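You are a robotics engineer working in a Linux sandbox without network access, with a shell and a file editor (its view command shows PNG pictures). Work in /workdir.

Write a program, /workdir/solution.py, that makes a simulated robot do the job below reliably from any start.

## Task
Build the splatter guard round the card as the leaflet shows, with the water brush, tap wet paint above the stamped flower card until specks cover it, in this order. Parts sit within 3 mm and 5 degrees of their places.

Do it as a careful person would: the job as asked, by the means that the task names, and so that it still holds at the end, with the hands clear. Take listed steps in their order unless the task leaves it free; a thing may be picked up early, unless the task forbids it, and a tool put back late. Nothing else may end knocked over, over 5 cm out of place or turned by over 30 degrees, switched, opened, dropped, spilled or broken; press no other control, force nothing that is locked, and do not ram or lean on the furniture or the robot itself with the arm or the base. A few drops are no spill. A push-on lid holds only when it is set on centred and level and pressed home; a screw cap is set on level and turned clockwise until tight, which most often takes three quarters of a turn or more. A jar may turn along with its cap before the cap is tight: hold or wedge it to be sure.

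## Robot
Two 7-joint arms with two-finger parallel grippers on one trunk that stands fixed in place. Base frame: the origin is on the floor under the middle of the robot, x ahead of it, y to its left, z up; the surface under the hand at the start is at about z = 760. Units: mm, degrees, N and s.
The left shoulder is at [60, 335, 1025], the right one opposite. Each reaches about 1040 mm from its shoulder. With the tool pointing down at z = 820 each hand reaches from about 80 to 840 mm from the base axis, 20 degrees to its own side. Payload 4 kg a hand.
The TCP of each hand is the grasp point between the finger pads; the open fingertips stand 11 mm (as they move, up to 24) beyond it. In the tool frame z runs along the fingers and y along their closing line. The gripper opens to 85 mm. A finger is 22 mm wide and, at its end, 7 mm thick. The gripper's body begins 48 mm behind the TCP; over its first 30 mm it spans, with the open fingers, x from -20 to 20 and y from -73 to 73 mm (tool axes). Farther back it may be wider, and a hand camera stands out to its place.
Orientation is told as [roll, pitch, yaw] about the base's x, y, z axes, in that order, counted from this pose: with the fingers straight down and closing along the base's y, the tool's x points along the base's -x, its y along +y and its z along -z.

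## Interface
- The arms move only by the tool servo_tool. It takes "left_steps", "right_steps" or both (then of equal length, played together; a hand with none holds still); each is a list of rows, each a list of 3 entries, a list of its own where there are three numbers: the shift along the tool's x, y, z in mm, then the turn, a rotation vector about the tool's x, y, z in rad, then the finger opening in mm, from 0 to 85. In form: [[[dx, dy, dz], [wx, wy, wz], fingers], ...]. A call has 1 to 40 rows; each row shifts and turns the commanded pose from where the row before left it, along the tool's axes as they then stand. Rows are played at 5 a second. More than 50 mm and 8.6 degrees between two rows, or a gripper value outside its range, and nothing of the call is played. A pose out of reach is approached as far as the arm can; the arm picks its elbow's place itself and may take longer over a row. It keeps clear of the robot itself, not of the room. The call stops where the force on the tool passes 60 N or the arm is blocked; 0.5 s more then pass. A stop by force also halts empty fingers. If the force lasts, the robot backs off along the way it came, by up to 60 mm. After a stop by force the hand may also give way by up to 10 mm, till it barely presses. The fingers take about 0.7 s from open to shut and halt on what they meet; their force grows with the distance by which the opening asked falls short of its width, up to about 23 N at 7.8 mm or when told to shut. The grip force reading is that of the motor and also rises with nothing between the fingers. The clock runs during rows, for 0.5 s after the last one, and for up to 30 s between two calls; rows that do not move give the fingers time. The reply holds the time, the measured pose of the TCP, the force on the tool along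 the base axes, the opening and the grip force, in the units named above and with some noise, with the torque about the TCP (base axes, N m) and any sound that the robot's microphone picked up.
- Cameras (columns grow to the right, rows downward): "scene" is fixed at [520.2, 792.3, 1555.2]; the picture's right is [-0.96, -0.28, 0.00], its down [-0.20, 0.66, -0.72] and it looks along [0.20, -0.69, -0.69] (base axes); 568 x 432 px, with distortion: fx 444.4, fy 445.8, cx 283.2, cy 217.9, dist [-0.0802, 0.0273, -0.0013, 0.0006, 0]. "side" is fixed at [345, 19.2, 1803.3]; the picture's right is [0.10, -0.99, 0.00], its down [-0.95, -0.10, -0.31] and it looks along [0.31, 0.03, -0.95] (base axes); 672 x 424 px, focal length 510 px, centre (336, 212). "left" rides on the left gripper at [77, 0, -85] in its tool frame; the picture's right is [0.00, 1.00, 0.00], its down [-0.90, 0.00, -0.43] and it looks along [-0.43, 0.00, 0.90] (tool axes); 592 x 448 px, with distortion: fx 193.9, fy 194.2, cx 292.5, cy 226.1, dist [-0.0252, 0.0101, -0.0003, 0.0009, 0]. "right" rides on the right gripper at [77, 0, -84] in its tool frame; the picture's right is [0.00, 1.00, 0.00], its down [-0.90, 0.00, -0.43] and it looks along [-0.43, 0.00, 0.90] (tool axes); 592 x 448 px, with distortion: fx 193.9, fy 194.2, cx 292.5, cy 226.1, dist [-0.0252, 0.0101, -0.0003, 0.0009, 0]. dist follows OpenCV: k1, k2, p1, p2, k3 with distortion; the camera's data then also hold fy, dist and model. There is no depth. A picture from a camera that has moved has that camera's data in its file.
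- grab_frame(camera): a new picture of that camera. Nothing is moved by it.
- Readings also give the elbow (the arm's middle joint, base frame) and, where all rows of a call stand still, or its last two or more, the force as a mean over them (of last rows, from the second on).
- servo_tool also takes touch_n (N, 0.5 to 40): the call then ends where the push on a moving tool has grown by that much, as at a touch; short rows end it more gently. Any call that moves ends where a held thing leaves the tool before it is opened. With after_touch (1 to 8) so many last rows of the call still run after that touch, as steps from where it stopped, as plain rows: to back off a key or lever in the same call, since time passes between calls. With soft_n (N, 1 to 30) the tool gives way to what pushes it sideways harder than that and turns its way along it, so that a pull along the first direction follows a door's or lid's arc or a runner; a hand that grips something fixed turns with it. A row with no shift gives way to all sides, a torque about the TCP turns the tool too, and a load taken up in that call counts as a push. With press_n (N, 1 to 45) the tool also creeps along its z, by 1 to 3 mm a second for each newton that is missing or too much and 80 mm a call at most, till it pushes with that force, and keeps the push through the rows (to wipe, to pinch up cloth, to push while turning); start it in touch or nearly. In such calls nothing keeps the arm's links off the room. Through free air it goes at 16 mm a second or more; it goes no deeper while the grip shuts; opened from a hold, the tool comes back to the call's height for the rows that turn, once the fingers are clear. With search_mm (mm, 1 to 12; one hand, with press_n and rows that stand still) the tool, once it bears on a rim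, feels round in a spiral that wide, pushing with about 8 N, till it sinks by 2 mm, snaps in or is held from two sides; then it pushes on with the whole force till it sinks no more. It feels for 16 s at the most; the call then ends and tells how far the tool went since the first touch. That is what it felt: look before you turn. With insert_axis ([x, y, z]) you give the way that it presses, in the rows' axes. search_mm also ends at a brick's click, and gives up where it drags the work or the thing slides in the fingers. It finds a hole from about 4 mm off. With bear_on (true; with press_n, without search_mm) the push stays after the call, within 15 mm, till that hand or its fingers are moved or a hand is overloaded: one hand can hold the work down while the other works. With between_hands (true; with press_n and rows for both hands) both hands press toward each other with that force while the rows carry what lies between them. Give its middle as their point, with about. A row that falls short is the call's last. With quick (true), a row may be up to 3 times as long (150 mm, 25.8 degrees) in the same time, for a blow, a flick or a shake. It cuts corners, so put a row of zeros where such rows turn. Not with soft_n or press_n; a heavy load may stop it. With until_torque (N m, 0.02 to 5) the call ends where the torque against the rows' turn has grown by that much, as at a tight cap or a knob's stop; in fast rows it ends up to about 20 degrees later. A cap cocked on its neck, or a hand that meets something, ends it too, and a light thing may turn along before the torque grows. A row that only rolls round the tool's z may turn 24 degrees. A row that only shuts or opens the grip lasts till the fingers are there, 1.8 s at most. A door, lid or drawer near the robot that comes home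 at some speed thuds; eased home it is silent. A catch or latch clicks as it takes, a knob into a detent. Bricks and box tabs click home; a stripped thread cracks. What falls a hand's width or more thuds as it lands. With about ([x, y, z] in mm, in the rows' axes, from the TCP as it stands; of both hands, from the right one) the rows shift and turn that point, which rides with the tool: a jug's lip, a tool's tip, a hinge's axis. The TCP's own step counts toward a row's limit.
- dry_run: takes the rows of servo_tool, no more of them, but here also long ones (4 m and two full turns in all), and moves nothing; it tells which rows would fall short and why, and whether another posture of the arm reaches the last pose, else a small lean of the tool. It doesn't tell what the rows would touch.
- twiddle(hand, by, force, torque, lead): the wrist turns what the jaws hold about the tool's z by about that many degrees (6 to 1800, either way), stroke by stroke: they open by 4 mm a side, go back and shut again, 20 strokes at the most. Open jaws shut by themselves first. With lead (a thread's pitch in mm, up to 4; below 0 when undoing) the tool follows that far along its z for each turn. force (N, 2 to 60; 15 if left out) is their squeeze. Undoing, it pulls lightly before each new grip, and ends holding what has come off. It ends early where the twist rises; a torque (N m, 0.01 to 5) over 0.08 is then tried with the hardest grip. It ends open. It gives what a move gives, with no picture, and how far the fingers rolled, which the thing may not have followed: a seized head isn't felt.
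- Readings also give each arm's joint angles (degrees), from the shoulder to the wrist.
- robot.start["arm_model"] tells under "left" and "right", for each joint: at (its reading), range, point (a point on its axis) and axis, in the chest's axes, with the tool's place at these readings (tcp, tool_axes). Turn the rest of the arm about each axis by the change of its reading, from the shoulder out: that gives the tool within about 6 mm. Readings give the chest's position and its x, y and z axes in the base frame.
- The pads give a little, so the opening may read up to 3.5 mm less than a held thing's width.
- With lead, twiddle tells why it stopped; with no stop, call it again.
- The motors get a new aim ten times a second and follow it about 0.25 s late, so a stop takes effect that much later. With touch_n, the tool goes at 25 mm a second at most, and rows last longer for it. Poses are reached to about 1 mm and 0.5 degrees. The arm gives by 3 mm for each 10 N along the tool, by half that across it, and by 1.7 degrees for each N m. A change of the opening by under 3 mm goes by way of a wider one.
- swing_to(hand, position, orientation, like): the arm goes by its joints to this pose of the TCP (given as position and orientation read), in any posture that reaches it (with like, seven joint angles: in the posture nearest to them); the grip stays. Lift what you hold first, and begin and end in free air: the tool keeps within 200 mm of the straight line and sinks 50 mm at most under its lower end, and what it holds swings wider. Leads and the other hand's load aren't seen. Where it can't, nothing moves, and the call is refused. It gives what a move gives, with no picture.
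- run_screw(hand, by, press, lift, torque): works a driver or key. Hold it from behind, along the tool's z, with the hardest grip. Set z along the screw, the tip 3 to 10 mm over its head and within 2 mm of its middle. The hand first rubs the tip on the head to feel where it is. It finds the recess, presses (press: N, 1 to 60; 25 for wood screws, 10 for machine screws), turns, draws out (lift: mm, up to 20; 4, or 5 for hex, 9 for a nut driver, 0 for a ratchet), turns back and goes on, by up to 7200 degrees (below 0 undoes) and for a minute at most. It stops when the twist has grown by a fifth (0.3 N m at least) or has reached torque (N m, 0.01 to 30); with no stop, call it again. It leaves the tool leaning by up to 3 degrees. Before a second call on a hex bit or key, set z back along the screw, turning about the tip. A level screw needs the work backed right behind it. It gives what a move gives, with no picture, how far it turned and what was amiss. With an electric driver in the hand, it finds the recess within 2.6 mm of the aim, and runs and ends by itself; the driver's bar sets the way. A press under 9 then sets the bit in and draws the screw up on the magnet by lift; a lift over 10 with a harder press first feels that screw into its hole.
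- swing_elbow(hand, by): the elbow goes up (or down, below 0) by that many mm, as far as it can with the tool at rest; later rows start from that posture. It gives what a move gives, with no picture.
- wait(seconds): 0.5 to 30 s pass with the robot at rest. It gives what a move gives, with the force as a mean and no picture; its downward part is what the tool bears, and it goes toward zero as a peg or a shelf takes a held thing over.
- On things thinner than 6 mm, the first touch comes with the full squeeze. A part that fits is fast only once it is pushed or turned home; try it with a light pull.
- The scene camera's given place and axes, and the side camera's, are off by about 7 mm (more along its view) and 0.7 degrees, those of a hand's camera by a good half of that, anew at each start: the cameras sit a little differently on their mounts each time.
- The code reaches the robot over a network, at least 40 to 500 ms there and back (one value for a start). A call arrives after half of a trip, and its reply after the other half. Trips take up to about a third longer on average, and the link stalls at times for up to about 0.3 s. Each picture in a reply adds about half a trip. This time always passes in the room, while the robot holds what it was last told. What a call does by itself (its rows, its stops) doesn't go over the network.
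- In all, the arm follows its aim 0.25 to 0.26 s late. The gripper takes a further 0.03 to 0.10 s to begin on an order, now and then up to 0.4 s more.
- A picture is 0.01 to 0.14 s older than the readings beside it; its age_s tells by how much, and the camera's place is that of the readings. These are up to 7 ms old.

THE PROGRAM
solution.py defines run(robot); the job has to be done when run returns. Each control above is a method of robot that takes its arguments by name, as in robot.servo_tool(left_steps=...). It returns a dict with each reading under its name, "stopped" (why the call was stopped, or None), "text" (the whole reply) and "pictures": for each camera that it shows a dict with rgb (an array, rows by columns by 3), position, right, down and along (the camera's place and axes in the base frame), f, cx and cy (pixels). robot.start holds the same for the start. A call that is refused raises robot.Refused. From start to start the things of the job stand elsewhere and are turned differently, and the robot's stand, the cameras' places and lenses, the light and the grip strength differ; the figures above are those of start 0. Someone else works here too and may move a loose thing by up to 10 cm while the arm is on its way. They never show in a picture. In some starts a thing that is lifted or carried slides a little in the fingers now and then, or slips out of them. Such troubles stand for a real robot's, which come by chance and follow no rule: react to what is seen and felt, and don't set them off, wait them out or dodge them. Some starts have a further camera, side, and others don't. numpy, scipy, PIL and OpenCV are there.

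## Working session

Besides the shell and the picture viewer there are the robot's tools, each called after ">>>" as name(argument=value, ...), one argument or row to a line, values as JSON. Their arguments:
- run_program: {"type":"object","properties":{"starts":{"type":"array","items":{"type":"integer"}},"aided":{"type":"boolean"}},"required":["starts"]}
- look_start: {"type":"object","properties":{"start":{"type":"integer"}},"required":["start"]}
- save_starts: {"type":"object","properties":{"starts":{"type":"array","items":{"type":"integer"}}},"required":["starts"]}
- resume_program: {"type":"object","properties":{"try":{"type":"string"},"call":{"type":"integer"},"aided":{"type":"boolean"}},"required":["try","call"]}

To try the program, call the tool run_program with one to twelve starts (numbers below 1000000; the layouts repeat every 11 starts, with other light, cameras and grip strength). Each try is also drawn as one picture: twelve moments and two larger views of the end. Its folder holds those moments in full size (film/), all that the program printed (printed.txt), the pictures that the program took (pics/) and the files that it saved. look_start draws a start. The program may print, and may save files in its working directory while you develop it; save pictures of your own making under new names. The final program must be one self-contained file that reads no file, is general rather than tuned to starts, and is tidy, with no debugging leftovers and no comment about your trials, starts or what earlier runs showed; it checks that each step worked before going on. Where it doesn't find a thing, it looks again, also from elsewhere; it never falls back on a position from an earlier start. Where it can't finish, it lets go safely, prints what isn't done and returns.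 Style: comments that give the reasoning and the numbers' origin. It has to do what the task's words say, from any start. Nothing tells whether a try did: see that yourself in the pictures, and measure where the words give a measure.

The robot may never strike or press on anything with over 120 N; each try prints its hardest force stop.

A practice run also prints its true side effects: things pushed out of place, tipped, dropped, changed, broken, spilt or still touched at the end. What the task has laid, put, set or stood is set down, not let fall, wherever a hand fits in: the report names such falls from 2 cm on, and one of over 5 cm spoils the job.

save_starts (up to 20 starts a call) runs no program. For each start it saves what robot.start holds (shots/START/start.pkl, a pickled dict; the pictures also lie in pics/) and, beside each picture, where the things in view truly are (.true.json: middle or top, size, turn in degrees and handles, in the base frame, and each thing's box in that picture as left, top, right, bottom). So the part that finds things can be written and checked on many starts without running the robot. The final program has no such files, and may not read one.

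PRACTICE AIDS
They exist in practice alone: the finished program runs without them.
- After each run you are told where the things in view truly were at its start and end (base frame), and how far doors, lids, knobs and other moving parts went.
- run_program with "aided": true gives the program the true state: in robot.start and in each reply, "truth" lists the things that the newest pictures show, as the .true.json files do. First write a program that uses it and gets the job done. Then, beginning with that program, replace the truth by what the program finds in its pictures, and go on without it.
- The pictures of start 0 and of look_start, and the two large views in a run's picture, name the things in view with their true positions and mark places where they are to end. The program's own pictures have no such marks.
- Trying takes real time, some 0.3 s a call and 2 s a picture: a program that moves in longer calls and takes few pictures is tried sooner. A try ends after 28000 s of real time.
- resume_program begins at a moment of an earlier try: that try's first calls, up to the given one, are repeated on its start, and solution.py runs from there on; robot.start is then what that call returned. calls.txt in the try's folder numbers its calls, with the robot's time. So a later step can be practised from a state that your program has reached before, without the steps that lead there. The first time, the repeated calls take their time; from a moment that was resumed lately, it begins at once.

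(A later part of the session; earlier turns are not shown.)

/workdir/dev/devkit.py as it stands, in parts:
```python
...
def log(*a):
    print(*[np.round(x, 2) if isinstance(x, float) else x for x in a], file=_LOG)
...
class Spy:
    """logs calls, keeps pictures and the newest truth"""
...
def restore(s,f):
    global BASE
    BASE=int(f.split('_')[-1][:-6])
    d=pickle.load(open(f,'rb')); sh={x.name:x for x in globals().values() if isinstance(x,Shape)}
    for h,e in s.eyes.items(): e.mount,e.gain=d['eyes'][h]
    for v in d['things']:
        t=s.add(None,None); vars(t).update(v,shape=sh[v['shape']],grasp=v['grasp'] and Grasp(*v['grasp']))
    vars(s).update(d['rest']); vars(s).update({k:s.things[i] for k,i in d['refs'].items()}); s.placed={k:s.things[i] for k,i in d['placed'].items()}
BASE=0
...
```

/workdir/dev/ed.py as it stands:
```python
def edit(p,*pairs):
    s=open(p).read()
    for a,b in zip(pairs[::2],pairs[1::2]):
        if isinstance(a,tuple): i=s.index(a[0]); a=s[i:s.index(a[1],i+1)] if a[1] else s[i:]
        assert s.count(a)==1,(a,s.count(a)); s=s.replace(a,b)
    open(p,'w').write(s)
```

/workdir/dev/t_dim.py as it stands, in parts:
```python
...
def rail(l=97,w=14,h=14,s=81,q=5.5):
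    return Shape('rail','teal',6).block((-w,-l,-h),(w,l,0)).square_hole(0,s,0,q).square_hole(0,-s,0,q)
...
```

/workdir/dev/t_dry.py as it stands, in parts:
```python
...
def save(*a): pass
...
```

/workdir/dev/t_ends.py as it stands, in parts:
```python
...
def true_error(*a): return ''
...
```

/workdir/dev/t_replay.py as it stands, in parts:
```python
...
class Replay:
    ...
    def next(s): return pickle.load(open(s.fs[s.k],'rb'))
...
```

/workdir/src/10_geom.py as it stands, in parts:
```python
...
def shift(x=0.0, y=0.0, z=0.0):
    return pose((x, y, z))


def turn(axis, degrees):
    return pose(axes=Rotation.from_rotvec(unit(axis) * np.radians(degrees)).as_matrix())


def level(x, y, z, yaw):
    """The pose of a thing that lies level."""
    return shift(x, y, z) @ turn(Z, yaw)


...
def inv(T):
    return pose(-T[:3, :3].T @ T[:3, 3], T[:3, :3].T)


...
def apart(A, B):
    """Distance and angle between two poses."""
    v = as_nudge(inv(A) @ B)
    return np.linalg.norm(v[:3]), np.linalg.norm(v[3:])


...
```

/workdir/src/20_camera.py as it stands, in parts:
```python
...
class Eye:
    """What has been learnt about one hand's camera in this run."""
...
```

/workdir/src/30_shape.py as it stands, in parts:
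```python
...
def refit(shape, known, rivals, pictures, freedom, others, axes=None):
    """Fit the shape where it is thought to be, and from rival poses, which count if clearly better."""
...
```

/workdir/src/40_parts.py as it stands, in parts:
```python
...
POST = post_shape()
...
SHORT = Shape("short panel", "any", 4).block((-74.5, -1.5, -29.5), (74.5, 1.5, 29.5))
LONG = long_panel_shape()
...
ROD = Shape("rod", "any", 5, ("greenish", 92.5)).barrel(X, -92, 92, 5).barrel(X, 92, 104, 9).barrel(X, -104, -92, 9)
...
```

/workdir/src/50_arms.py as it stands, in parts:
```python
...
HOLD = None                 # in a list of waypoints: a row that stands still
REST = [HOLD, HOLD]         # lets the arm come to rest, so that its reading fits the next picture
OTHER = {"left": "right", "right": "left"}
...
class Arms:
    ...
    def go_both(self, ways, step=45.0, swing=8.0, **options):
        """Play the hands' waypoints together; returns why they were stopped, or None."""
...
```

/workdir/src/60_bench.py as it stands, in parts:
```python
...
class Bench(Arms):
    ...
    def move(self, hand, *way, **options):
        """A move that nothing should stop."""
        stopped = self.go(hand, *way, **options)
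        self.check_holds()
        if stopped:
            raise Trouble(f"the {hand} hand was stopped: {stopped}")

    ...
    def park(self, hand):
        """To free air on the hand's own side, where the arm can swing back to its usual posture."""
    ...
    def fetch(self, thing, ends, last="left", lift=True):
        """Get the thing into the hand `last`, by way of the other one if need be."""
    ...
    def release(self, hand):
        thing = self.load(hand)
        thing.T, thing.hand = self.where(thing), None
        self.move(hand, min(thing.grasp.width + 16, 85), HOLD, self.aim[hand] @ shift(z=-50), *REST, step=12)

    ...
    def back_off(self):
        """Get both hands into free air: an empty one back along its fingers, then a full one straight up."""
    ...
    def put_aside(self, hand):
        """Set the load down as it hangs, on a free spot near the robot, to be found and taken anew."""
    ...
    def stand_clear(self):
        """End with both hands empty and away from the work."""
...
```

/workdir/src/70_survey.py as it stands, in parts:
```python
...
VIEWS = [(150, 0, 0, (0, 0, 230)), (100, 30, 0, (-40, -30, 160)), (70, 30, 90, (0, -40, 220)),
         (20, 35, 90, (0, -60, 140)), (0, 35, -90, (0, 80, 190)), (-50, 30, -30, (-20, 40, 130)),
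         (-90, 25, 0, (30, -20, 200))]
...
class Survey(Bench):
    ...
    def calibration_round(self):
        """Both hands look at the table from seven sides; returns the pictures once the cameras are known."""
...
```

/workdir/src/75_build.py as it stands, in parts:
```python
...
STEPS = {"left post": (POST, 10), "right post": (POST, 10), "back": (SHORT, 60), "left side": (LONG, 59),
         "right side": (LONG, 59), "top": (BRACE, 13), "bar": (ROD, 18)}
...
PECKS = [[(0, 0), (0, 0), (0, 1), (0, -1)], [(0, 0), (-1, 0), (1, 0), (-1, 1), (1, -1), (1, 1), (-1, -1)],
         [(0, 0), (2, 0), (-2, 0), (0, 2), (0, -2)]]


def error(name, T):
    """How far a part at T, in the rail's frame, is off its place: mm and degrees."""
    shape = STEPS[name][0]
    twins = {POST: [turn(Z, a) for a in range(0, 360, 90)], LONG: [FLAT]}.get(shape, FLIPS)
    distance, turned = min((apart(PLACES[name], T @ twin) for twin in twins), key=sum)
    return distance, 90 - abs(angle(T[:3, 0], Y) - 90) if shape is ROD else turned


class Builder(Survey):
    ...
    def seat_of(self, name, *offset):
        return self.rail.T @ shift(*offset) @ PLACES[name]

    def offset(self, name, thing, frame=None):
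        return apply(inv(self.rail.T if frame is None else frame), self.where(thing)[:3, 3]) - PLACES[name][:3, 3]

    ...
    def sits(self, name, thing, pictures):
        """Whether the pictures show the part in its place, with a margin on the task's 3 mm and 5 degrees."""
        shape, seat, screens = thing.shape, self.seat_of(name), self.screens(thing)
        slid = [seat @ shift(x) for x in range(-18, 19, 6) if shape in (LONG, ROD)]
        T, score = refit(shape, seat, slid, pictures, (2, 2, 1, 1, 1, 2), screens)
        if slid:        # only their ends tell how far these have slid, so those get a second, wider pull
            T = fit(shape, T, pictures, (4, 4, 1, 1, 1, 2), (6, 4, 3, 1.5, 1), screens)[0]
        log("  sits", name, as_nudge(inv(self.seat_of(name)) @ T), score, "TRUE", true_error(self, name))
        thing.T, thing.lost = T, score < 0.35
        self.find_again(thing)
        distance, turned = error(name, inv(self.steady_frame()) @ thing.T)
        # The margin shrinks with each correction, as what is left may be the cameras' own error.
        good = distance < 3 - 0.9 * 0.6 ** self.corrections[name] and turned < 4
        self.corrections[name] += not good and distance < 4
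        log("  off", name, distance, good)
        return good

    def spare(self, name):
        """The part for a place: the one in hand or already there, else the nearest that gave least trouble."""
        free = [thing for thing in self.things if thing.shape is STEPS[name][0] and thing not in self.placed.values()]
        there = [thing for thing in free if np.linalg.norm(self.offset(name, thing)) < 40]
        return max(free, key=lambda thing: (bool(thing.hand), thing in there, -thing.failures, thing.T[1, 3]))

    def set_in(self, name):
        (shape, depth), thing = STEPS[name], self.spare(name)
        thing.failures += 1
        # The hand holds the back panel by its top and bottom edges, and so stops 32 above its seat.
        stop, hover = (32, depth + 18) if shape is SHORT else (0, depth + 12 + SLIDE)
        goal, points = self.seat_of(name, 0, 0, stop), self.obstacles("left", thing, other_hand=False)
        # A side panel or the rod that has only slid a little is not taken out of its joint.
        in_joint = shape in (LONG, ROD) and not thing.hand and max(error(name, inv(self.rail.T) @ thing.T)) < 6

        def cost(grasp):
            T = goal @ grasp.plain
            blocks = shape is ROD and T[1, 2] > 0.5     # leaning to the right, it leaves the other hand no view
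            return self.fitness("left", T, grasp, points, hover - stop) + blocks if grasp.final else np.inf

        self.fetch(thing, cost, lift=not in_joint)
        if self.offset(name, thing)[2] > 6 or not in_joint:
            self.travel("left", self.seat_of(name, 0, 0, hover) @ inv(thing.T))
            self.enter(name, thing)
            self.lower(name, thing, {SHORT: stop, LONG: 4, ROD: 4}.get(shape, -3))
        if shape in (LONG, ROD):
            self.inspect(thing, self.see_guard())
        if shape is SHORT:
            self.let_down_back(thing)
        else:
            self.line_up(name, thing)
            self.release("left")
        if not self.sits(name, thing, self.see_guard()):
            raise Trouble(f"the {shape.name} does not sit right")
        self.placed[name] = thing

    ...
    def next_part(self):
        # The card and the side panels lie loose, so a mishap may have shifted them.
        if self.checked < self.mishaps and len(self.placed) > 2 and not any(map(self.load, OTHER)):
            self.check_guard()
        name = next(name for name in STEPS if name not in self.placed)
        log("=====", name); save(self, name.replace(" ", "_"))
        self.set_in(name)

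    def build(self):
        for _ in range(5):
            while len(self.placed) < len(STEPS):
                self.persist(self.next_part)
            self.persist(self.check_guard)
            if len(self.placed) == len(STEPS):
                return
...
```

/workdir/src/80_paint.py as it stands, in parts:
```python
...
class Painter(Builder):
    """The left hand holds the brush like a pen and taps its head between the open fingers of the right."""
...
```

```bash
cd /workdir; sed -n '1,/def search/p' src/70_survey*; grep -n "PLACES\|^LONG\|^FLAT\|^FLIPS\|^POST\b\|^POST \|^ROD\|^BRACE" -A3 src/40_parts* src/45_rests* src/10_geom* | head -90; ls runs/083_start243/*.state; cat dev/mk.sh dev/main_g.py
```

```text
# ---------------------------------------------------------------- finding the things

# Tool poses for calibration, as unlike as the wrist allows: twist, tilt, heading of the tilt, place.
VIEWS = [(150, 0, 0, (0, 0, 230)), (100, 30, 0, (-40, -30, 160)), (70, 30, 90, (0, -40, 220)),
         (20, 35, 90, (0, -60, 140)), (0, 35, -90, (0, 80, 190)), (-50, 30, -30, (-20, 40, 130)),
         (-90, 25, 0, (30, -20, 200))]


def within_reach(hand, T):
    return min((shift(-back) @ T for back in range(0, 200, 20)), key=lambda U: max(strain(hand, U), 0.7))


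class Survey(Bench):
    """Finds the things, at the start and whenever one is lost."""

    def __init__(self, robot):
        super().__init__(robot)
        self.rail = self.card = self.palette = self.brush = None
        self.mishaps = 0

    def spot_rail(self):
        """Roughly where the work is: from the hands as they stand, else from other places, looking ahead."""
        fits = []
        for step, proof in ((None, 0.35), ((120, 60, 0), 0.3), ((-40, -120, 0), 0.25)):
            if step:
                self.go_both({hand: [tool(self.aim[hand][:3, 3] + step, 35), *REST] for hand in OTHER})
            pictures = [self.look(hand) for hand in OTHER]
            for picture in pictures:
                picture.eye.balance([picture])
            relief = Relief(pictures, (450, -450), (1050, 650), 4)
            fits += [fit(RAIL, T, pictures, (6, 20, 2, 0.2, 0.2, 3), (16, 10, 5, 3, 2))[::-1]
                     for _, T in relief.candidates(RAIL, shift(z=MAT + 14), range(-45, 46, 3), 8)]
            score, T = max(fits, key=first, default=(0, None))
            log("spot", [(round(s, 2), U[:2, 3].round().tolist()) for s, U in fits])
            if score > proof:       # a modest share, as the cameras do not agree yet
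                return level(*T[:2, 3], MAT + 14, heading(T[:3, 0]))
        raise Trouble("the rail is not to be seen")

    def calibration_round(self):
        """Both hands look at the table from seven sides; returns the pictures once the cameras are known."""
        middles = {"left": apply(self.home, (-230, 80, -17)), "right": apply(self.home, (-230, -280, 3))}
        marks = {"left": apply(self.home, (-190, 80, 0)), "right": apply(self.home, (-190, -130, 0))}
        for aside in (0, 40):
            pictures = {hand: [] for hand in OTHER}
            for twist, tilt, toward, place in VIEWS:
                goals = {hand: tool(middles[hand] + place + aside * Y, tilt, toward, side * twist)
                         for hand, side in (("left", -1), ("right", 1))}
                self.go_both({hand: [within_reach(hand, T), *REST] for hand, T in goals.items()})
                for hand in OTHER:
                    pictures[hand].insert(0, self.look(hand))
            for hand in OTHER:
                self.eyes[hand].balance(pictures[hand])
            results = [calibrate(pictures[hand], marks[hand]) for hand in OTHER]
            log("cal", results)
            if all(count >= 30 and misfit < 0.7 for count, misfit in results):
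                return pictures
        raise Trouble("the hand cameras could not be calibrated")

    def look_round(self, place):
        """Pictures of a place from four sides, by the nearer hand unless that one is full."""
        hand = "left" if place[1] > 0 else "right"
        if self.load(hand) and abs(place[1]) < 250:
            hand = OTHER[hand]
        if abs(self.aim[OTHER[hand]][1, 3] - place[1]) < 450:
            self.make_way(OTHER[hand])
        target, pictures = np.array([*place[:2], TABLE + 25]), []
        toward = heading(target - SHOULDER[hand])
        middle = middle_twist(hand, tool(target))
        for twist in middle + np.array([135, 45, -45, -135]) * (1 if self.twist[hand] > middle else -1):
            views = [viewing(target, far, tilt, toward, twist) for far in (230, 280, 330) for tilt in (0, 15, 30, 45)]
            T = self.standpoint(hand, views, 85, 25)
            if T is not None:
                with contextlib.suppress(Trouble):
                    self.travel(hand, T, None if self.load(hand) else 85)
                    pictures.append(self.look(hand))
        return pictures

    def relief_round(self, place):
        place = np.clip(place[:2], (380, -600), (self.home[0, 3] - 80, 600))
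        pictures = self.look_round(place)
        return Relief(pictures, place - 250, place + 250) if len(pictures) > 1 else None

    def vacant(self, shape, T):
        """Whether no known thing fills that place."""
        inner = apply(T, 0.7 * shape.skin[::7] + 0.3 * shape.skin.mean(0))
        return not any(inside(self.where(t), t.shape.boxes, inner).mean() > 0.2 for t in self.things if not t.lost)

    def claim(self, picture):
        """Mark the edges of the known things: they prove nothing about another one."""
        picture.claimed[:] = 0
        strokes = []
        for thing in [t for t in self.things if not t.lost and t.shape is not LEAFLET]:
            e, _ = edges_in_view(thing.shape, self.where(thing), picture, self.screens(thing))
            ends = e[:, None, :3] + e[:, None, 3:6] * [[-0.6], [0.6]] * thing.shape.spacing
            strokes += list(np.rint(picture.project(apply(self.where(thing), ends))).astype(np.int32))
        cv2.polylines(picture.claimed, strokes, False, 1, 2)

    def try_pose(self, shape, T, pictures):
        """The proof and the fitted pose of a guess. An edge that other things hide counts as a third of a miss."""
        screens = self.screens()
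        freedom = (4, 4, 4, 6, 6, 6) if shape in GRASPS else (4, 4, 0.3, 0.1, 0.1, 3)
        T, score = fit(shape, T, pictures, freedom, (6, 4, 2, 1.5, 1), screens)
        free, whole = (sum(len(edges_in_view(shape, T, p, others)[0]) for p in pictures) for others in (screens, ()))
        return score * free / (free + (whole - free) / 3 + 1) * self.vacant(shape, T), T

    def search(self, shape, relief, guesses=()):
src/40_parts.py:60:POST = post_shape()
src/40_parts.py-61-POST_ENDS = tenon_and_pin(Shape("post's ends", "wood", 2).solid((-14, -14, -29.9), (14, 14, 29.9)))
src/40_parts.py-62-SHORT = Shape("short panel", "any", 4).block((-74.5, -1.5, -29.5), (74.5, 1.5, 29.5))
src/40_parts.py:63:LONG = long_panel_shape()
src/40_parts.py-64-for panel, half in ((SHORT, 65), (LONG, 90)):
src/40_parts.py-65-    panel.spot("tinted", *itertools.product(np.linspace(-half, half, 4), [0], (-22, 0, 22)))
src/40_parts.py:66:BRACE = Shape("brace", "wood", 5).block((-97, -12, -5), (97, 12, 5))
src/40_parts.py-67-for end, face in itertools.product((SPAN, -SPAN), (Z, -Z)):
src/40_parts.py-68-    BRACE.rim(end * X + 5 * face, face, 4.25, "hole")
src/40_parts.py:69:ROD = Shape("rod", "any", 5, ("greenish", 92.5)).barrel(X, -92, 92, 5).barrel(X, 92, 104, 9).barrel(X, -104, -92, 9)
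src/40_parts.py-70-for end in (X, -X):
src/40_parts.py-71-    ROD.rim(103.5 * end, end, 8.5).rim(92 * end, -end, 8.5)
src/40_parts.py:72:ROD.spot("teal", 98 * X, -98 * X)
src/40_parts.py-73-BRUSH = Shape("brush", "any", 4, ("black", 52.5), proof=0.66)
src/40_parts.py-74-BRUSH.barrel(X, -51, 62, 6.5).barrel(X, 62, 80, 6.5, 5).barrel(X, 80, 95, 5, 2)
src/40_parts.py-75-BRUSH.rim(52 * X, X, 6.5, "collar", 32).rim(-51 * X, -X, 6, n=24)
--
src/40_parts.py:90:PLACES = {
src/40_parts.py-91-    "left post": shift(0, SPAN, 30),
src/40_parts.py-92-    "right post": shift(0, -SPAN, 30),
src/40_parts.py-93-    "back": level(0, 0, 29.5, 90),
--
src/45_rests.py:9:FLAT = np.eye(4)
src/45_rests.py-10-RESTS = {
src/45_rests.py-11-    RAIL: [rest(14, turn(Z, -90), 180, 3)],
src/45_rests.py-12-    CARD: [rest(0.4, turn(Z, -90), 180, 3)],
runs/083_start243/back_97.state
runs/083_start243/bar_207.state
runs/083_start243/left_post_31.state
runs/083_start243/left_side_133.state
runs/083_start243/load_254.state
runs/083_start243/load_300.state
runs/083_start243/load_325.state
runs/083_start243/load_350.state
runs/083_start243/load_377.state
runs/083_start243/put_402.state
runs/083_start243/right_post_77.state
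runs/083_start243/right_side_157.state
runs/083_start243/top_178.state
#!/bin/sh
# mk.sh file... : dev build
cd /workdir; cat src/[1-9]*.py dev/devkit.py "$@" > solution.py; python3 -m py_compile solution.py
import traceback
def run(robot):
    j=Painter(Spy(robot)); S=int(os.getcwd().split('start')[-1])
    try:
        j.survey(); save(j,'load')
        for name,(shape,_) in STEPS.items(): j.add(shape,j.seat_of(name))
        virtual=j.things[-7:]; old=j.screens; j.screens=lambda *b: old(*b,*virtual)
        j.fetch(j.brush,lambda g:0 if g.final and g.plain[2,0]>0 else np.inf)
        # per round: squeezes, load paint, extra pinch
        plan={138:[(2,1,0)]*3+[(3,1,0)]*2+[(1,1,0)]*2,136:[(1,1,0),(1,0,0)]*3+[(0,0,0)],134:[(1,1,0)]+[(0,1,0)]*4+[(1,0,0),(0,0,0)],132:[(1,1,.67),(0,0,.67)]*2+[(1,1,1.33),(0,0,1.33),(1,1,2)]}[S]
        for (sq,load,tight),x in zip(plan,(90,-50,20,70,-30,0,45)):
            aim=(x,0)
            j.into_fork(j.tapping_pose(ASIDE))
            for k in range(max(sq,1)): j.regrip(sq>0)
            if tight:
                j.carry_to(j.tapping_pose(ASIDE), CLAMP); j.grip("right", j.brush, on_brush(fork(CLAMP)))
                j.pinch=lambda h:(j.go(h,j.light-tight+4.6,j.light-tight,*REST),log("  pinch",h,0,j.last[h+'_finger_force']))
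                j.grip("left", j.brush, on_brush(PEN)); del j.pinch; j.move("right", 85, *REST)
            if load:
                j.move("right", j.aim["right"] @ shift(z=-90)); j.travel("left", j.dab(0, 60)); j.load_brush(); j.into_fork(j.tapping_pose(aim))
            log('===== load',sq,load,tight,aim); j.tap(aim)
            j.move("right", j.aim["right"] @ shift(z=-90), 0); j.travel('left',j.hands_at(j.tapping_pose(ASIDE))['left']); j.count_specks()
    except Exception: log(traceback.format_exc())
```

```bash
cd /workdir; sed -n 1,60p src/40_parts*; sed -n 86,104p src/40_parts*; grep -n "def refit" -A16 src/3*; cat src/55_grasps*
```

```text
# ---------------------------------------------------------------- the things
# Their sizes were measured beforehand, the details in close pictures by the hand cameras.

BOARD_TOP = TABLE + 9
SPAN = 80.0              # from the rail's middle to each post


def tenon_and_pin(s):
    return s.block((-4.9, -4.9, -40), (4.9, 4.9, -30)).barrel(Z, 30, 39, 4).barrel(Z, 39, 43, 4, 3).rim(43 * Z, Z, 3)


def post_shape():
    """28 square and 60 tall, a 3.6 groove down each side, a square tenon below, a pin on top."""
    s, half, lip = Shape("post", "wood", 4), 14, 1.8
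    for u, v in ((X, Y), (Y, -X), (-X, -Y), (-Y, X)):
        s.solid(lip * (u + v) - 30 * Z, half * (u + v) + 29.4 * Z)
        s.line(half * (u + v) - 30 * Z, half * (u + v) + 28 * Z, u, v)
        for a, b in ((u, v), (v, u)):
            s.line(half * a + lip * b - 30 * Z, half * a + lip * b + 28 * Z, a, -b, DARK)
            for z, up, out, gap in ((-30, -Z, half, lip), (29.6, Z, 13.7, 2.2)):      # the top edges are chamfered
                s.line(out * a + gap * b + z * Z, out * (a + b) + z * Z, up, a)
                s.line(6 * a + gap * b + z * Z, half * a + gap * b + z * Z, up, -b, DARK)
    return tenon_and_pin(s.solid((-5, -5, -30), (5, 5, 30)))


def board_shape():
    """The parts board: two post holders, slotted blocks for three panels, two cradles for the rod."""
    s = Shape("board", "wood", 7, proof=0.45).block((-115, -115, -9), (115, 115, 0))
    for side in (1, -1):
        s.block((70 * side - 16, -34, 0), (70 * side + 16, -2, 12)).rim([70 * side, -18, 12], Z, 5.4, "hole")
        s.solid((60 * side - 4, -111, 0), (60 * side + 4, -90, 18), (1, 1, 5))
        for y in (100, 62, 24):
            s.solid((45 * side - 10, y - 9, 0), (45 * side + 10, y + 9, 14))
    return s


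def long_panel_shape():
    """208 by 73; at +x a tongue that passes over the rail, near -x the notch for the rod."""
    outline = [(-104, -36.5), (96, -36.5), (96, -21.5), (104, -21.5), (104, 36.5),
               (-64.2, 36.5), (-64.2, 18), (-75.2, 18), (-75.2, 36.5), (-104, 36.5)]
    s = Shape("long panel", "any", 5).prism(outline, -1.5, 1.5, (X, Z, Y))
    s.solid((-104, -1.5, -36.5), (96, 1.5, 18)).solid((-64, -1.5, -21.5), (104, 1.5, 36.5))
    return s.solid((-104, -1.5, 17), (-75, 1.5, 36.5))


def palette_shape():
    """170 by 80, in four columns of wells. The tops of its walls are brighter than anything beside them."""
    s = Shape("palette", "any", 5).solid((-85, -40, -15), (85, 40, 0))
    for side in (1, -1):
        s.line((-81, 40 * side, 0), (81, 40 * side, 0), Z, side * Y, DARK)
        for x in (85, 43.5, 2, -39.5):
            s.line((x * side, -36, 0), (x * side, 36, 0), Z, side * X, DARK)
    return s.spot("crimson", (-33, 20, -11), (-35, 30, -10), (-10, 28, -10))


# The rail's frame is the guard's: on its top face, x away from the card, y along it.
RAIL = Shape("rail", "teal", 5).block((-14, -97, -14), (14, 97, 0))
RAIL.square_hole(0, SPAN, 0, 5.1).square_hole(0, -SPAN, 0, 5.1)
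POST = post_shape()
LEAFLET = Shape("leaflet", "any", 5).solid((0, -135, 0), (1, 295, 292))
BEHIND_RAIL = shift(23, 0, -14) @ turn(Y, 17)

# Where the leaflet has the parts, in the rail's frame.
PLACES = {
    "left post": shift(0, SPAN, 30),
    "right post": shift(0, -SPAN, 30),
    "back": level(0, 0, 29.5, 90),
    "left side": shift(-110.3, SPAN, 22.5),
    "right side": shift(-110.3, -SPAN, 22.5),
    "top": level(0, 0, 65, 90),
    "bar": level(-180, 0, 45.5, 90),
}

src/30_shape.py:199:def refit(shape, known, rivals, pictures, freedom, others, axes=None):
src/30_shape.py-200-    """Fit the shape where it is thought to be, and from rival poses, which count if clearly better."""
src/30_shape.py-201-    T, score = fit(shape, known, pictures, freedom, (3, 1.5, 1), others, axes)
src/30_shape.py-202-    rivals = [fit(shape, U, pictures, 3 * np.array(freedom), (5, 3, 1.5, 1), others, axes) for U in rivals]
src/30_shape.py-203-    log("  refit", getattr(shape, "name", "frame"), as_nudge(inv(known) @ T), score, "rival", [(as_nudge(inv(known) @ U), round(q, 2)) for U, q in sorted(rivals, key=lambda r: r[1])[-1:] if q > score + 0.04])
src/30_shape.py-204-    # A freer fit must do better by 0.08 than the tight one, and a distant one by as much again.
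src/30_shape.py-205-    ranked = [(rival - 0.08 - 0.08 * ramp(max(apart(U, known)), 2, 6), U, rival) for U, rival in rivals]
src/30_shape.py-206-    return max([(score, T, score), *ranked], key=first)[1:]

# ---------------------------------------------------------------- ways to hold each part

# T is the tool's pose in the thing's frame. It is `plain` turned by a twin: a
# turn that leaves the thing looking the same. `plain` is how the hand sits
# once the thing's frame has been renamed by that turn. With a `final` grasp
# the part can be set in. With `feel` the fingers go on until they meet the table.
Grasp = collections.namedtuple("Grasp", "T width opening cost plain final feel", defaults=[False])


def grasps(twins, holds, upset=0.0):
    """All variants of the holds (place, along, closing, width, cost, final, feel)."""
    plains = [(jaws(place, along, side * closing), *rest) for place, along, closing, *rest in holds for side in (1, -1)]
    return [Grasp(twin @ T, width, min(width + 16, 85), cost + upset * (twin[2, 2] < 0), T, *flags)
            for T, width, cost, *flags in plains for twin in twins]


def slant(degrees, toward=X):
    return np.sin(np.radians(degrees)) * toward - np.cos(np.radians(degrees)) * Z


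def tips_at(place, along, width):
    return np.array(place, float) - fingertip(width) * along


def post_holds():
    for tilt, height in itertools.product((0, 20, 32, 45, 60, 75, 90, 110, 135), (12, -3, -18)):
        along, cost = slant(tilt), abs(tilt - 32) / 90 + (12 - height) / 80
        if tilt <= 60:
            yield tips_at(height * Z + 19 * along, along, 28), along, Y, 28, cost, True
        if tilt >= 45:      # for a post that lies: the pads end 4 above the face that it lies on
            depth = (10 - 11 * abs(along[2])) / along[0]
            yield tips_at(height * Z + depth * along, along, 28), along, Y, 28, cost + 0.3, tilt <= 60
    for tilt in (0, 25, 45, 60):
        # By the pin, with a corner of the pads: that leaves the body free for the other hand.
        corner = np.array([-11 * np.cos(np.radians(2 * tilt)), 0, 32])
        yield tips_at(corner + 11 * slant(tilt + 90), slant(tilt), 8), slant(tilt), Y, 8, 0.8 + tilt / 200, False


def panel_holds(width, places, short):
    half = width / 2
    for x, tilt, depth in itertools.product(places, (-45, -30, -15, 0, 15, 25, 35, 45), (26, 18)):
        # By the faces, with the lowest corner of the pads that far under the top edge.
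        tips = (x, 0, half - depth + 11 * abs(np.sin(np.radians(tilt))))
        cost = abs(tilt) / 150 + abs(x) / 300 + (26 - depth) / 30
        yield tips_at(tips, slant(tilt), 3), slant(tilt), Y, 3, cost, not short
        if not short and depth == 26:       # a long panel that has fallen may be upside down
            yield tips_at(np.multiply(tips, (1, 1, -1)), slant(180 - tilt), 3), slant(180 - tilt), Y, 3, cost, False
    for x, face in itertools.product((-1.1 * width - 4, *places, 1.1 * width + 4), (Y, -Y)):
        # By the long edges: well within the pads, or from the table with the very tips. A panel that
        # lies on something is taken askew, so that the finger at its low edge stands flat on the table.
        yield tips_at(x * X + 12 * face, face, width), face, Z, width, abs(x) / 200, short and x == 0
        for askew, low in [(0, Z), *itertools.product((6, 12, 20, 28), (Z, -Z))]:
            c, s, _ = bearing(askew)
            along, closing, span = c * face + s * low, c * low - s * face, c * width + 3 * s
            tips = x * X + half * low - 1.5 * face - span / 2 * closing
            yield tips_at(tips, along, span), along, closing, round(span), 1 + abs(x) / 150, False, True


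def brace_holds():
    for x, tilt in itertools.product((-70, -38, 0, 38, 70), (-45, -30, -15, 0, 15, 30, 45)):
        corner, cost = 11 * abs(np.sin(np.radians(tilt))), abs(tilt) / 60 + abs(x) / 200
        yield tips_at((x, 0, corner - 3.5), slant(tilt), 24), slant(tilt), Y, 24, cost, False
        along = turn(X, -90)[:3, :3] @ slant(tilt)
        yield tips_at((x, corner - 10, 0), along, 10), along, Z, 10, cost, False
    # Only a slanted hand reaches the pins. It holds the brace level across two opposite edges.
    across = unit([0, -24, 10])
    for x, tilt in ((0, 0), (0, 30), (0, -30), (-25, 35), (25, -35)):
        along = turn(X, -22.6)[:3, :3] @ slant(tilt)
        yield tips_at(x * X + 15 * along, along, 26), along, across, 26, abs(tilt) / 150 + abs(x) / 100, True


def round_holds(places, width, depth):
    for x, tilt in itertools.product(places, (-40, -20, 0, 20, 40)):
        tips = (x, 0, 11 * abs(np.sin(np.radians(tilt))) - depth)
        yield tips_at(tips, slant(tilt), width), slant(tilt), Y, width, abs(tilt) / 80 + abs(x) / 200, x == 0


FLIPS = [np.eye(4), turn(X, 180), turn(Y, 180), turn(Z, 180)]
ROLLS = [turn(X, a) for a in range(0, 360, 20)]
GRASPS = {
    POST: grasps([turn(Z, a) for a in range(0, 360, 90)], post_holds()),
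    SHORT: grasps(FLIPS, panel_holds(59, (-50, 0, 50), True), upset=0.6),
    LONG: grasps(FLIPS[:1], panel_holds(73, (-40, 10, 40, 70), False)),
    BRACE: grasps(FLIPS, brace_holds(), upset=2.5),
    ROD: grasps([roll @ flip for roll in ROLLS for flip in FLIPS[::3]], round_holds((0, 35, 70), 10, 10)),
    # For tapping, the brush lies along the fingers like a pen.
    BRUSH: grasps(ROLLS, [*round_holds((-25, 52), 13, 4.5), (tips_at((0, 0, 0), X, 13), X, Y, 13, 0, True)]),
}
```

```bash
cd /workdir; python3 - <<'E'
exec(open('dev/ed.py').read())
import glob
p=glob.glob('src/75_build*')[0]
edit(p,
'''         [(0, 0), (2, 0), (-2, 0), (0, 2), (0, -2)]]
''','''         [(0, 0), (2, 0), (-2, 0), (0, 2), (0, -2)]]
LIES_ON = {"bar": (LONG,), "top": (POST, SHORT, LONG)}
TONGUE = shift(104)     # a side panel's end in the post's groove; it can swing round that
''',
'''        slid = [seat @ shift(x) for x in range(-18, 19, 6) if shape in (LONG, ROD)]
        T, score = refit(shape, seat, slid, pictures,''',
'''        slid = [seat @ shift(x) for x in range(-18, 19, 6) if shape in (LONG, ROD)]
        swung = [seat @ TONGUE @ turn(Z, a) @ inv(TONGUE) for a in (-7, -3.5, 3.5, 7) if shape is LONG]
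        T, score = refit(shape, seat, slid + swung, pictures,''',
'''    def set_in(self, name):
''','''    def in_joint(self, name, thing):
        """Whether a side panel or the rod has only slid or swung a little, and need not be taken out."""
        distance, turned = error(name, inv(self.rail.T) @ thing.T)
        if thing.shape is LONG:
            distance = apart(self.seat_of(name) @ TONGUE, thing.T @ TONGUE)[0]
        return thing.shape in (LONG, ROD) and not thing.hand and distance < 7 and turned < 12     # the tongue is 8 long

    def take_off(self, name, thing):
        self.placed.pop(name, None)
        self.fetch(thing, lambda grasp: 0)
        self.put_aside("left")

    def set_in(self, name):
''',
'''        # A side panel or the rod that has only slid a little is not taken out of its joint.
        in_joint = shape in (LONG, ROD) and not thing.hand and max(error(name, inv(self.rail.T) @ thing.T)) < 6
''','''        in_joint = self.in_joint(name, thing)
''',
'''        log("=====", name); save(self, name.replace(" ", "_"))
        self.set_in(name)
''','''        log("=====", name); save(self, name.replace(" ", "_"))
        # A part that has to go in from above again would lever off what lies on it.
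        for upper, shapes in LIES_ON.items():
            thing = next(thing for thing in self.things if thing.shape is STEPS[upper][0])
            in_the_way = STEPS[name][0] in shapes and (thing.hand or np.linalg.norm(self.offset(upper, thing)) < 40)
            if in_the_way and not self.in_joint(name, self.spare(name)):
                return self.take_off(upper, thing)
        return self.set_in(name)
''')
E
cat > dev/main_r.py <<'E'
import traceback
def run(robot):
    global BASE
    j=Painter(Spy(robot))
    try:
        restore(j,'/workdir/runs/083_start243/load_300.state'); BASE=312
        j.brush.hand=None; j.brush.T=level(489,271,770,115); j.brush.lost=False
        j.back_off(); j.park('left'); j.park('right')
        j.eyes={h:Eye() for h in OTHER}
        j.go_both({h:[85,HOLD] for h in OTHER})
        for v in VIEWS: VIEWS[VIEWS.index(v)]=(*v[:3],(v[3][0],v[3][1],max(v[3][2],165)))
        j.calibration_round()
        j.mishaps=j.checked+1
        j.build()
        log('=========== RESULT 1',[(n,true_error(j,n)[:3]) for n in STEPS])
        t=j.placed['right side']
        j.fetch(t,lambda g:0 if g.final else np.inf,lift=False)
        j.move('left',shift(-12,0,0.5)@j.aim['left'],shift(-12,4,0.5)@j.aim['left'],*REST,step=3); j.release('left')
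        j.build()
        log('=========== RESULT 2',[(n,true_error(j,n)[:3]) for n in STEPS])
        j.stand_clear()
    except Exception: log(traceback.format_exc())
E
sh dev/mk.sh dev/main_r.py; python3 dev/lint.py | grep -v unused
```

```text
unknown self attrs {'HEADINGS'}
```

>>> resume_program(
  try="084_start254",
  call=312,
  aided=true,
)

```text
start 254: the program ran to its end; ended at 1672 s after 426 calls; force stops 0; side effects: none; picture: runs/087_start254/film.png
truly, at the start (base frame, mm): grooved post middle [741.0, -101.0, 774.0], turned -85.0 degrees; long guard panel middle [596.0, 8.0, 805.0], turned 0.0 degrees; grooved post middle [607.0, -244.0, 801.0], turned 145.0 degrees; long guard panel middle [595.0, -30.0, 805.0], turned 0.0 degrees; short guard panel middle [591.0, -68.0, 798.0], turned 0.0 degrees; wooden guard brace middle [591.0, -157.0, 774.0], turned 0.0 degrees; wooden tapping rod middle [591.0, -193.0, 786.0], turned -90.0 degrees; water brush middle [610.0, 116.0, 770.0], turned 90.0 degrees; stamped flower card middle [643.0, 279.0, 763.0], its own corners [[535.0, 322.0, 763.0], [536.0, 233.0, 763.0], [752.0, 235.0, 763.0], [751.0, 324.0, 763.0]], 100% lying open; water brush head middle [540.0, 116.0, 770.0], turned 90.0 degrees; cutting mat middle [701.0, 350.0, 761.0], turned -90.0 degrees; small project board middle [591.0, -92.0, 773.0], turned -90.0 degrees; green guard rail middle [776.0, 279.0, 770.0], turned -90.0 degrees; porcelain palette middle [620.0, 535.0, 771.0], turned -55.0 degrees; splatter guard leaflet middle [884.0, 360.0, 902.0], turned -90.0 degrees; brush cover middle [856.0, 94.0, 771.0], turned 20.0 degrees
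truly, at the end (base frame, mm): grooved post middle [776.0, 359.0, 808.0], turned -90.0 degrees; long guard panel middle [665.0, 359.0, 799.0], turned 0.0 degrees; grooved post middle [777.0, 199.0, 808.0], turned -179.0 degrees; long guard panel middle [667.0, 199.0, 799.0], turned 0.0 degrees; short guard panel middle [776.0, 279.0, 806.0], turned 90.0 degrees; wooden guard brace middle [776.0, 278.0, 842.0], turned 90.0 degrees; wooden tapping rod middle [402.0, -165.0, 769.0], turned 0.0 degrees; water brush middle [489.0, 271.0, 770.0], turned -155.0 degrees; stamped flower card middle [642.0, 278.0, 763.0], its own corners [[534.0, 321.0, 763.0], [535.0, 233.0, 763.0], [751.0, 235.0, 763.0], [750.0, 324.0, 763.0]], 100% lying open; small project board middle [591.0, -92.0, 773.0], turned -90.0 degrees; paper towel middle [775.0, -180.0, 760.0], its own corners [[721.0, -119.0, 760.0], [710.0, -228.0, 760.0], [829.0, -241.0, 760.0], [840.0, -132.0, 760.0]], 100% lying open; sponge middle [745.0, -325.0, 776.0]; rinse jar middle [800.0, -50.0, 801.0], turned -90.0 degrees; water brush head middle [459.0, 334.0, 770.0], turned -155.0 degrees
truly, parts that move: water brush tuft turns from 0 (shut) to 65 (open) degrees: 0.1 at the start, -0 to 0.1 on the way, -0 at the end
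Mishap: the card is not where it was.
Mishap: no hand can get at the rod.
Mishap: no hand can get at the rod.
Mishap: no hand can get at the rod.
Mishap: no hand can get at the rod.
Mishap: no hand can get at the rod.
Mishap: no hand can get at the rod.
Mishap: no hand can get at the rod.
Mishap: no hand can get at the rod.
Mishap: no hand can get at the rod.
Mishap: no hand can get at the rod.
Mishap: no hand can get at the rod.
Mishap: no hand can get at the rod.
```

```bash
cd /workdir; grep -n "=====\|MISHAP\|^plan\|^drag\|  off \|^card\|search\|found\|Trouble" runs/087_start254/log.txt | cut -c1-260 | head -110
```

```text
36:  off left post 0.59 True
39:  off right post 0.65 True
42:  off back 0.3 True
45:  off left side 7.3 False
48:  off right side 1.16 True
51:  off top 1.03 True
54:  off bar 2.53 False
56:MISHAP the card is not where it was
68:search card 0.91 [646.9 264.4 763.4] rpy[ 0.   0.  13.4]
69:  found 0.91 [646.9 264.4 763.4] rpy[ 0.   0.  13.4] ('TRUE', [([647.0, 265.0, 763.0], None, None)])
79:  off left post 1.01 True
82:  off right post 0.8 True
85:  off back 0.86 True
88:  off right side 1.12 True
91:  off top 1.16 True
93:card [647.2 264.3 763.4] rpy[ 0.  -0.  13.4] [117.62  80.56   0.21]
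94:drag card left [601.2 250.3 782.4] rpy[180.    0.   88.4] [595.9 274.7 782.2] rpy[180.    0.   75.2]
111:search card 0.9 [642.3 278.2 763.4] rpy[-0.   0.   0.7]
112:  found 0.9 [642.3 278.2 763.4] rpy[-0.   0.   0.7] ('TRUE', [([642.0, 278.0, 763.0], None, None)])
113:card [642.3 278.2 763.4] rpy[-0.   0.   0.7] [109.97  45.63   0.28]
114:===== left side
116:plan long panel 0.08 [('[10.   0.  34.7] rpy[180.   0.   0.]', 19)]
141:  off left side 0.84 True
142:===== bar
144:plan rod 0.0 [('[ 0.   4.8 13.2] rpy[-160.    0. -180.]', 26)]
175:  off bar 1.7 True
184:  off left post 0.47 True
187:  off right post 0.21 True
190:  off back 0.37 True
193:  off right side 0.86 True
196:  off top 0.64 True
199:  off left side 1.01 True
202:  off bar 1.76 True
204:card [642.3 278.5 763.4] rpy[-0.   0.   0.7] [109.06  45.54   0.34]
205:=========== RESULT 1 [('left post', (array([ 0. ,  0. , -0.5]), -90.0, 0)), ('right post', (array([ 0. ,  0. , -0.5]), -180.0, 0)), ('back', (array([ 0. , -1. , -0.5]), 90.0, 0)), ('left side', (array([-0.7,  0. , -0.5]), 0.0, 0)), ('right side', (array([-
206:plan long panel 0.08 [('[10.   0.  34.7] rpy[180.   0.   0.]', 19)]
226:  off left post 0.53 True
229:  off right post 0.33 True
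232:  off back 0.62 True
235:  off right side 13.47 False
238:  off top 0.71 True
241:  off left side 0.89 True
244:  off bar 1.14 True
246:card [642.3 278.3 763.4] rpy[-0.  -0.   0.8] [109.17  45.84   0.32]
247:===== right side
249:plan rod 0.0 [('[ 0.   4.8 13.2] rpy[-160.    0. -180.]', 26)]
276:search rod 0.91 [379.8 -98.9 768.4] rpy[-2.1  0.  90.1]
277:  found 0.91 [379.8 -98.9 768.4] rpy[-2.1  0.  90.1] ('TRUE', [([380.0, -99.0, 769.0], -180.0, 90)])
278:===== right side
280:plan brace 0.0 [('[0.  3.3 7.9] rpy[-157.4    0.   180. ]', 42)]
304:search brace 0.99 [431.3  97.4 766.5] rpy[   0.2    1.2 -180. ]
305:  found 0.99 [431.3  97.4 766.5] rpy[   0.2    1.2 -180. ] ('TRUE', [([431.0, 97.0, 767.0], 180.0, 1)])
306:===== right side
308:plan long panel 0.13 [('[ 3.7  0.  36.7] rpy[180. -15.   0.]', 19)]
350:  off right side 0.96 True
351:===== top
353:plan brace 2.87 [('[-44.1   0.   22.2] rpy[180. -15.  -0.]', 40), ('[29.9  2.7  6.5] rpy[-153.1  -32.   164.9]', 42)]
401:  off top 1.29 True
402:===== bar
404:drag rod left [384.6 -95.9 798.5] rpy[180.    0.    0.1] [ 419.7 -156.5  798.5] rpy[180.    0.    0.1]
411:MISHAP no hand can get at the rod
422:search rod 0.9 [ 383.5 -104.9  768.9] rpy[-2.1 -0.1 90.1]
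423:  found 0.9 [ 383.5 -104.9  768.9] rpy[-2.1 -0.1 90.1] ('TRUE', [([384.0, -105.0, 769.0], -180.0, 90)])
433:  off left post 1.03 True
436:  off right post 0.38 True
439:  off back 0.62 True
442:  off left side 0.81 True
445:  off right side 0.81 True
448:  off top 0.84 True
450:card [642.3 278.2 763.4] rpy[-0.  -0.   0.6] [109.32  45.74   0.31]
451:===== bar
453:drag rod left [ 388.3 -101.9  798.6] rpy[180.    0.    0.1] [ 423.4 -162.5  798.6] rpy[180.    0.    0.1]
460:MISHAP no hand can get at the rod
472:search rod 0.87 [ 390.2 -116.9  768.8] rpy[-2.5 -0.  90.1]
473:  found 0.87 [ 390.2 -116.9  768.8] rpy[-2.5 -0.  90.1] ('TRUE', [([390.0, -117.0, 769.0], -180.0, 90)])
483:  off left post 0.9 True
486:  off right post 0.43 True
489:  off back 0.91 True
492:  off left side 1.04 True
495:  off right side 0.76 True
498:  off top 0.61 True
500:card [642.5 278.3 763.4] rpy[-0.  -0.   0.7] [109.46  45.73   0.3 ]
501:===== bar
503:drag rod left [ 394.9 -113.8  798.5] rpy[180.    0.    0.1] [ 430.1 -174.4  798.5] rpy[180.    0.    0.1]
511:MISHAP no hand can get at the rod
522:search rod 0.87 [ 397.8 -128.7  769. ] rpy[-1.5 -0.  90.1]
523:  found 0.87 [ 397.8 -128.7  769. ] rpy[-1.5 -0.  90.1] ('TRUE', [([398.0, -129.0, 769.0], 0.0, 90)])
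533:  off left post 0.72 True
536:  off right post 0.3 True
539:  off back 0.68 True
542:  off left side 0.98 True
545:  off right side 0.58 True
548:  off top 0.67 True
550:card [642.5 278.2 763.3] rpy[-0.  -0.   0.8] [109.17  46.05   0.25]
551:===== bar
553:drag rod left [ 402.7 -125.7  798.5] rpy[180.    0.    0.1] [ 437.8 -186.3  798.5] rpy[180.    0.    0.1]
561:MISHAP no hand can get at the rod
572:search rod 0.9 [ 399.1 -133.6  769.2] rpy[-3.4  0.  90.1]
573:  found 0.9 [ 399.1 -133.6  769.2] rpy[-3.4  0.  90.1] ('TRUE', [([399.0, -134.0, 769.0], 0.0, 90)])
583:  off left post 0.8 True
586:  off right post 0.58 True
589:  off back 0.41 True
592:  off left side 1.08 True
595:  off right side 0.98 True
598:  off top 0.66 True
600:card [642.2 278.3 763.3] rpy[-0.  -0.   0.7] [109.4   45.93   0.24]
601:===== bar
603:drag rod left [ 403.8 -130.6  798.7] rpy[180.    0.    0.1] [ 439.  -191.2  798.7] rpy[180.    0.    0.1]
611:MISHAP no hand can get at the rod
622:search rod 0.64 [ 403.2 -136.4  768.4] rpy[-7.  -0.  90.2]
```

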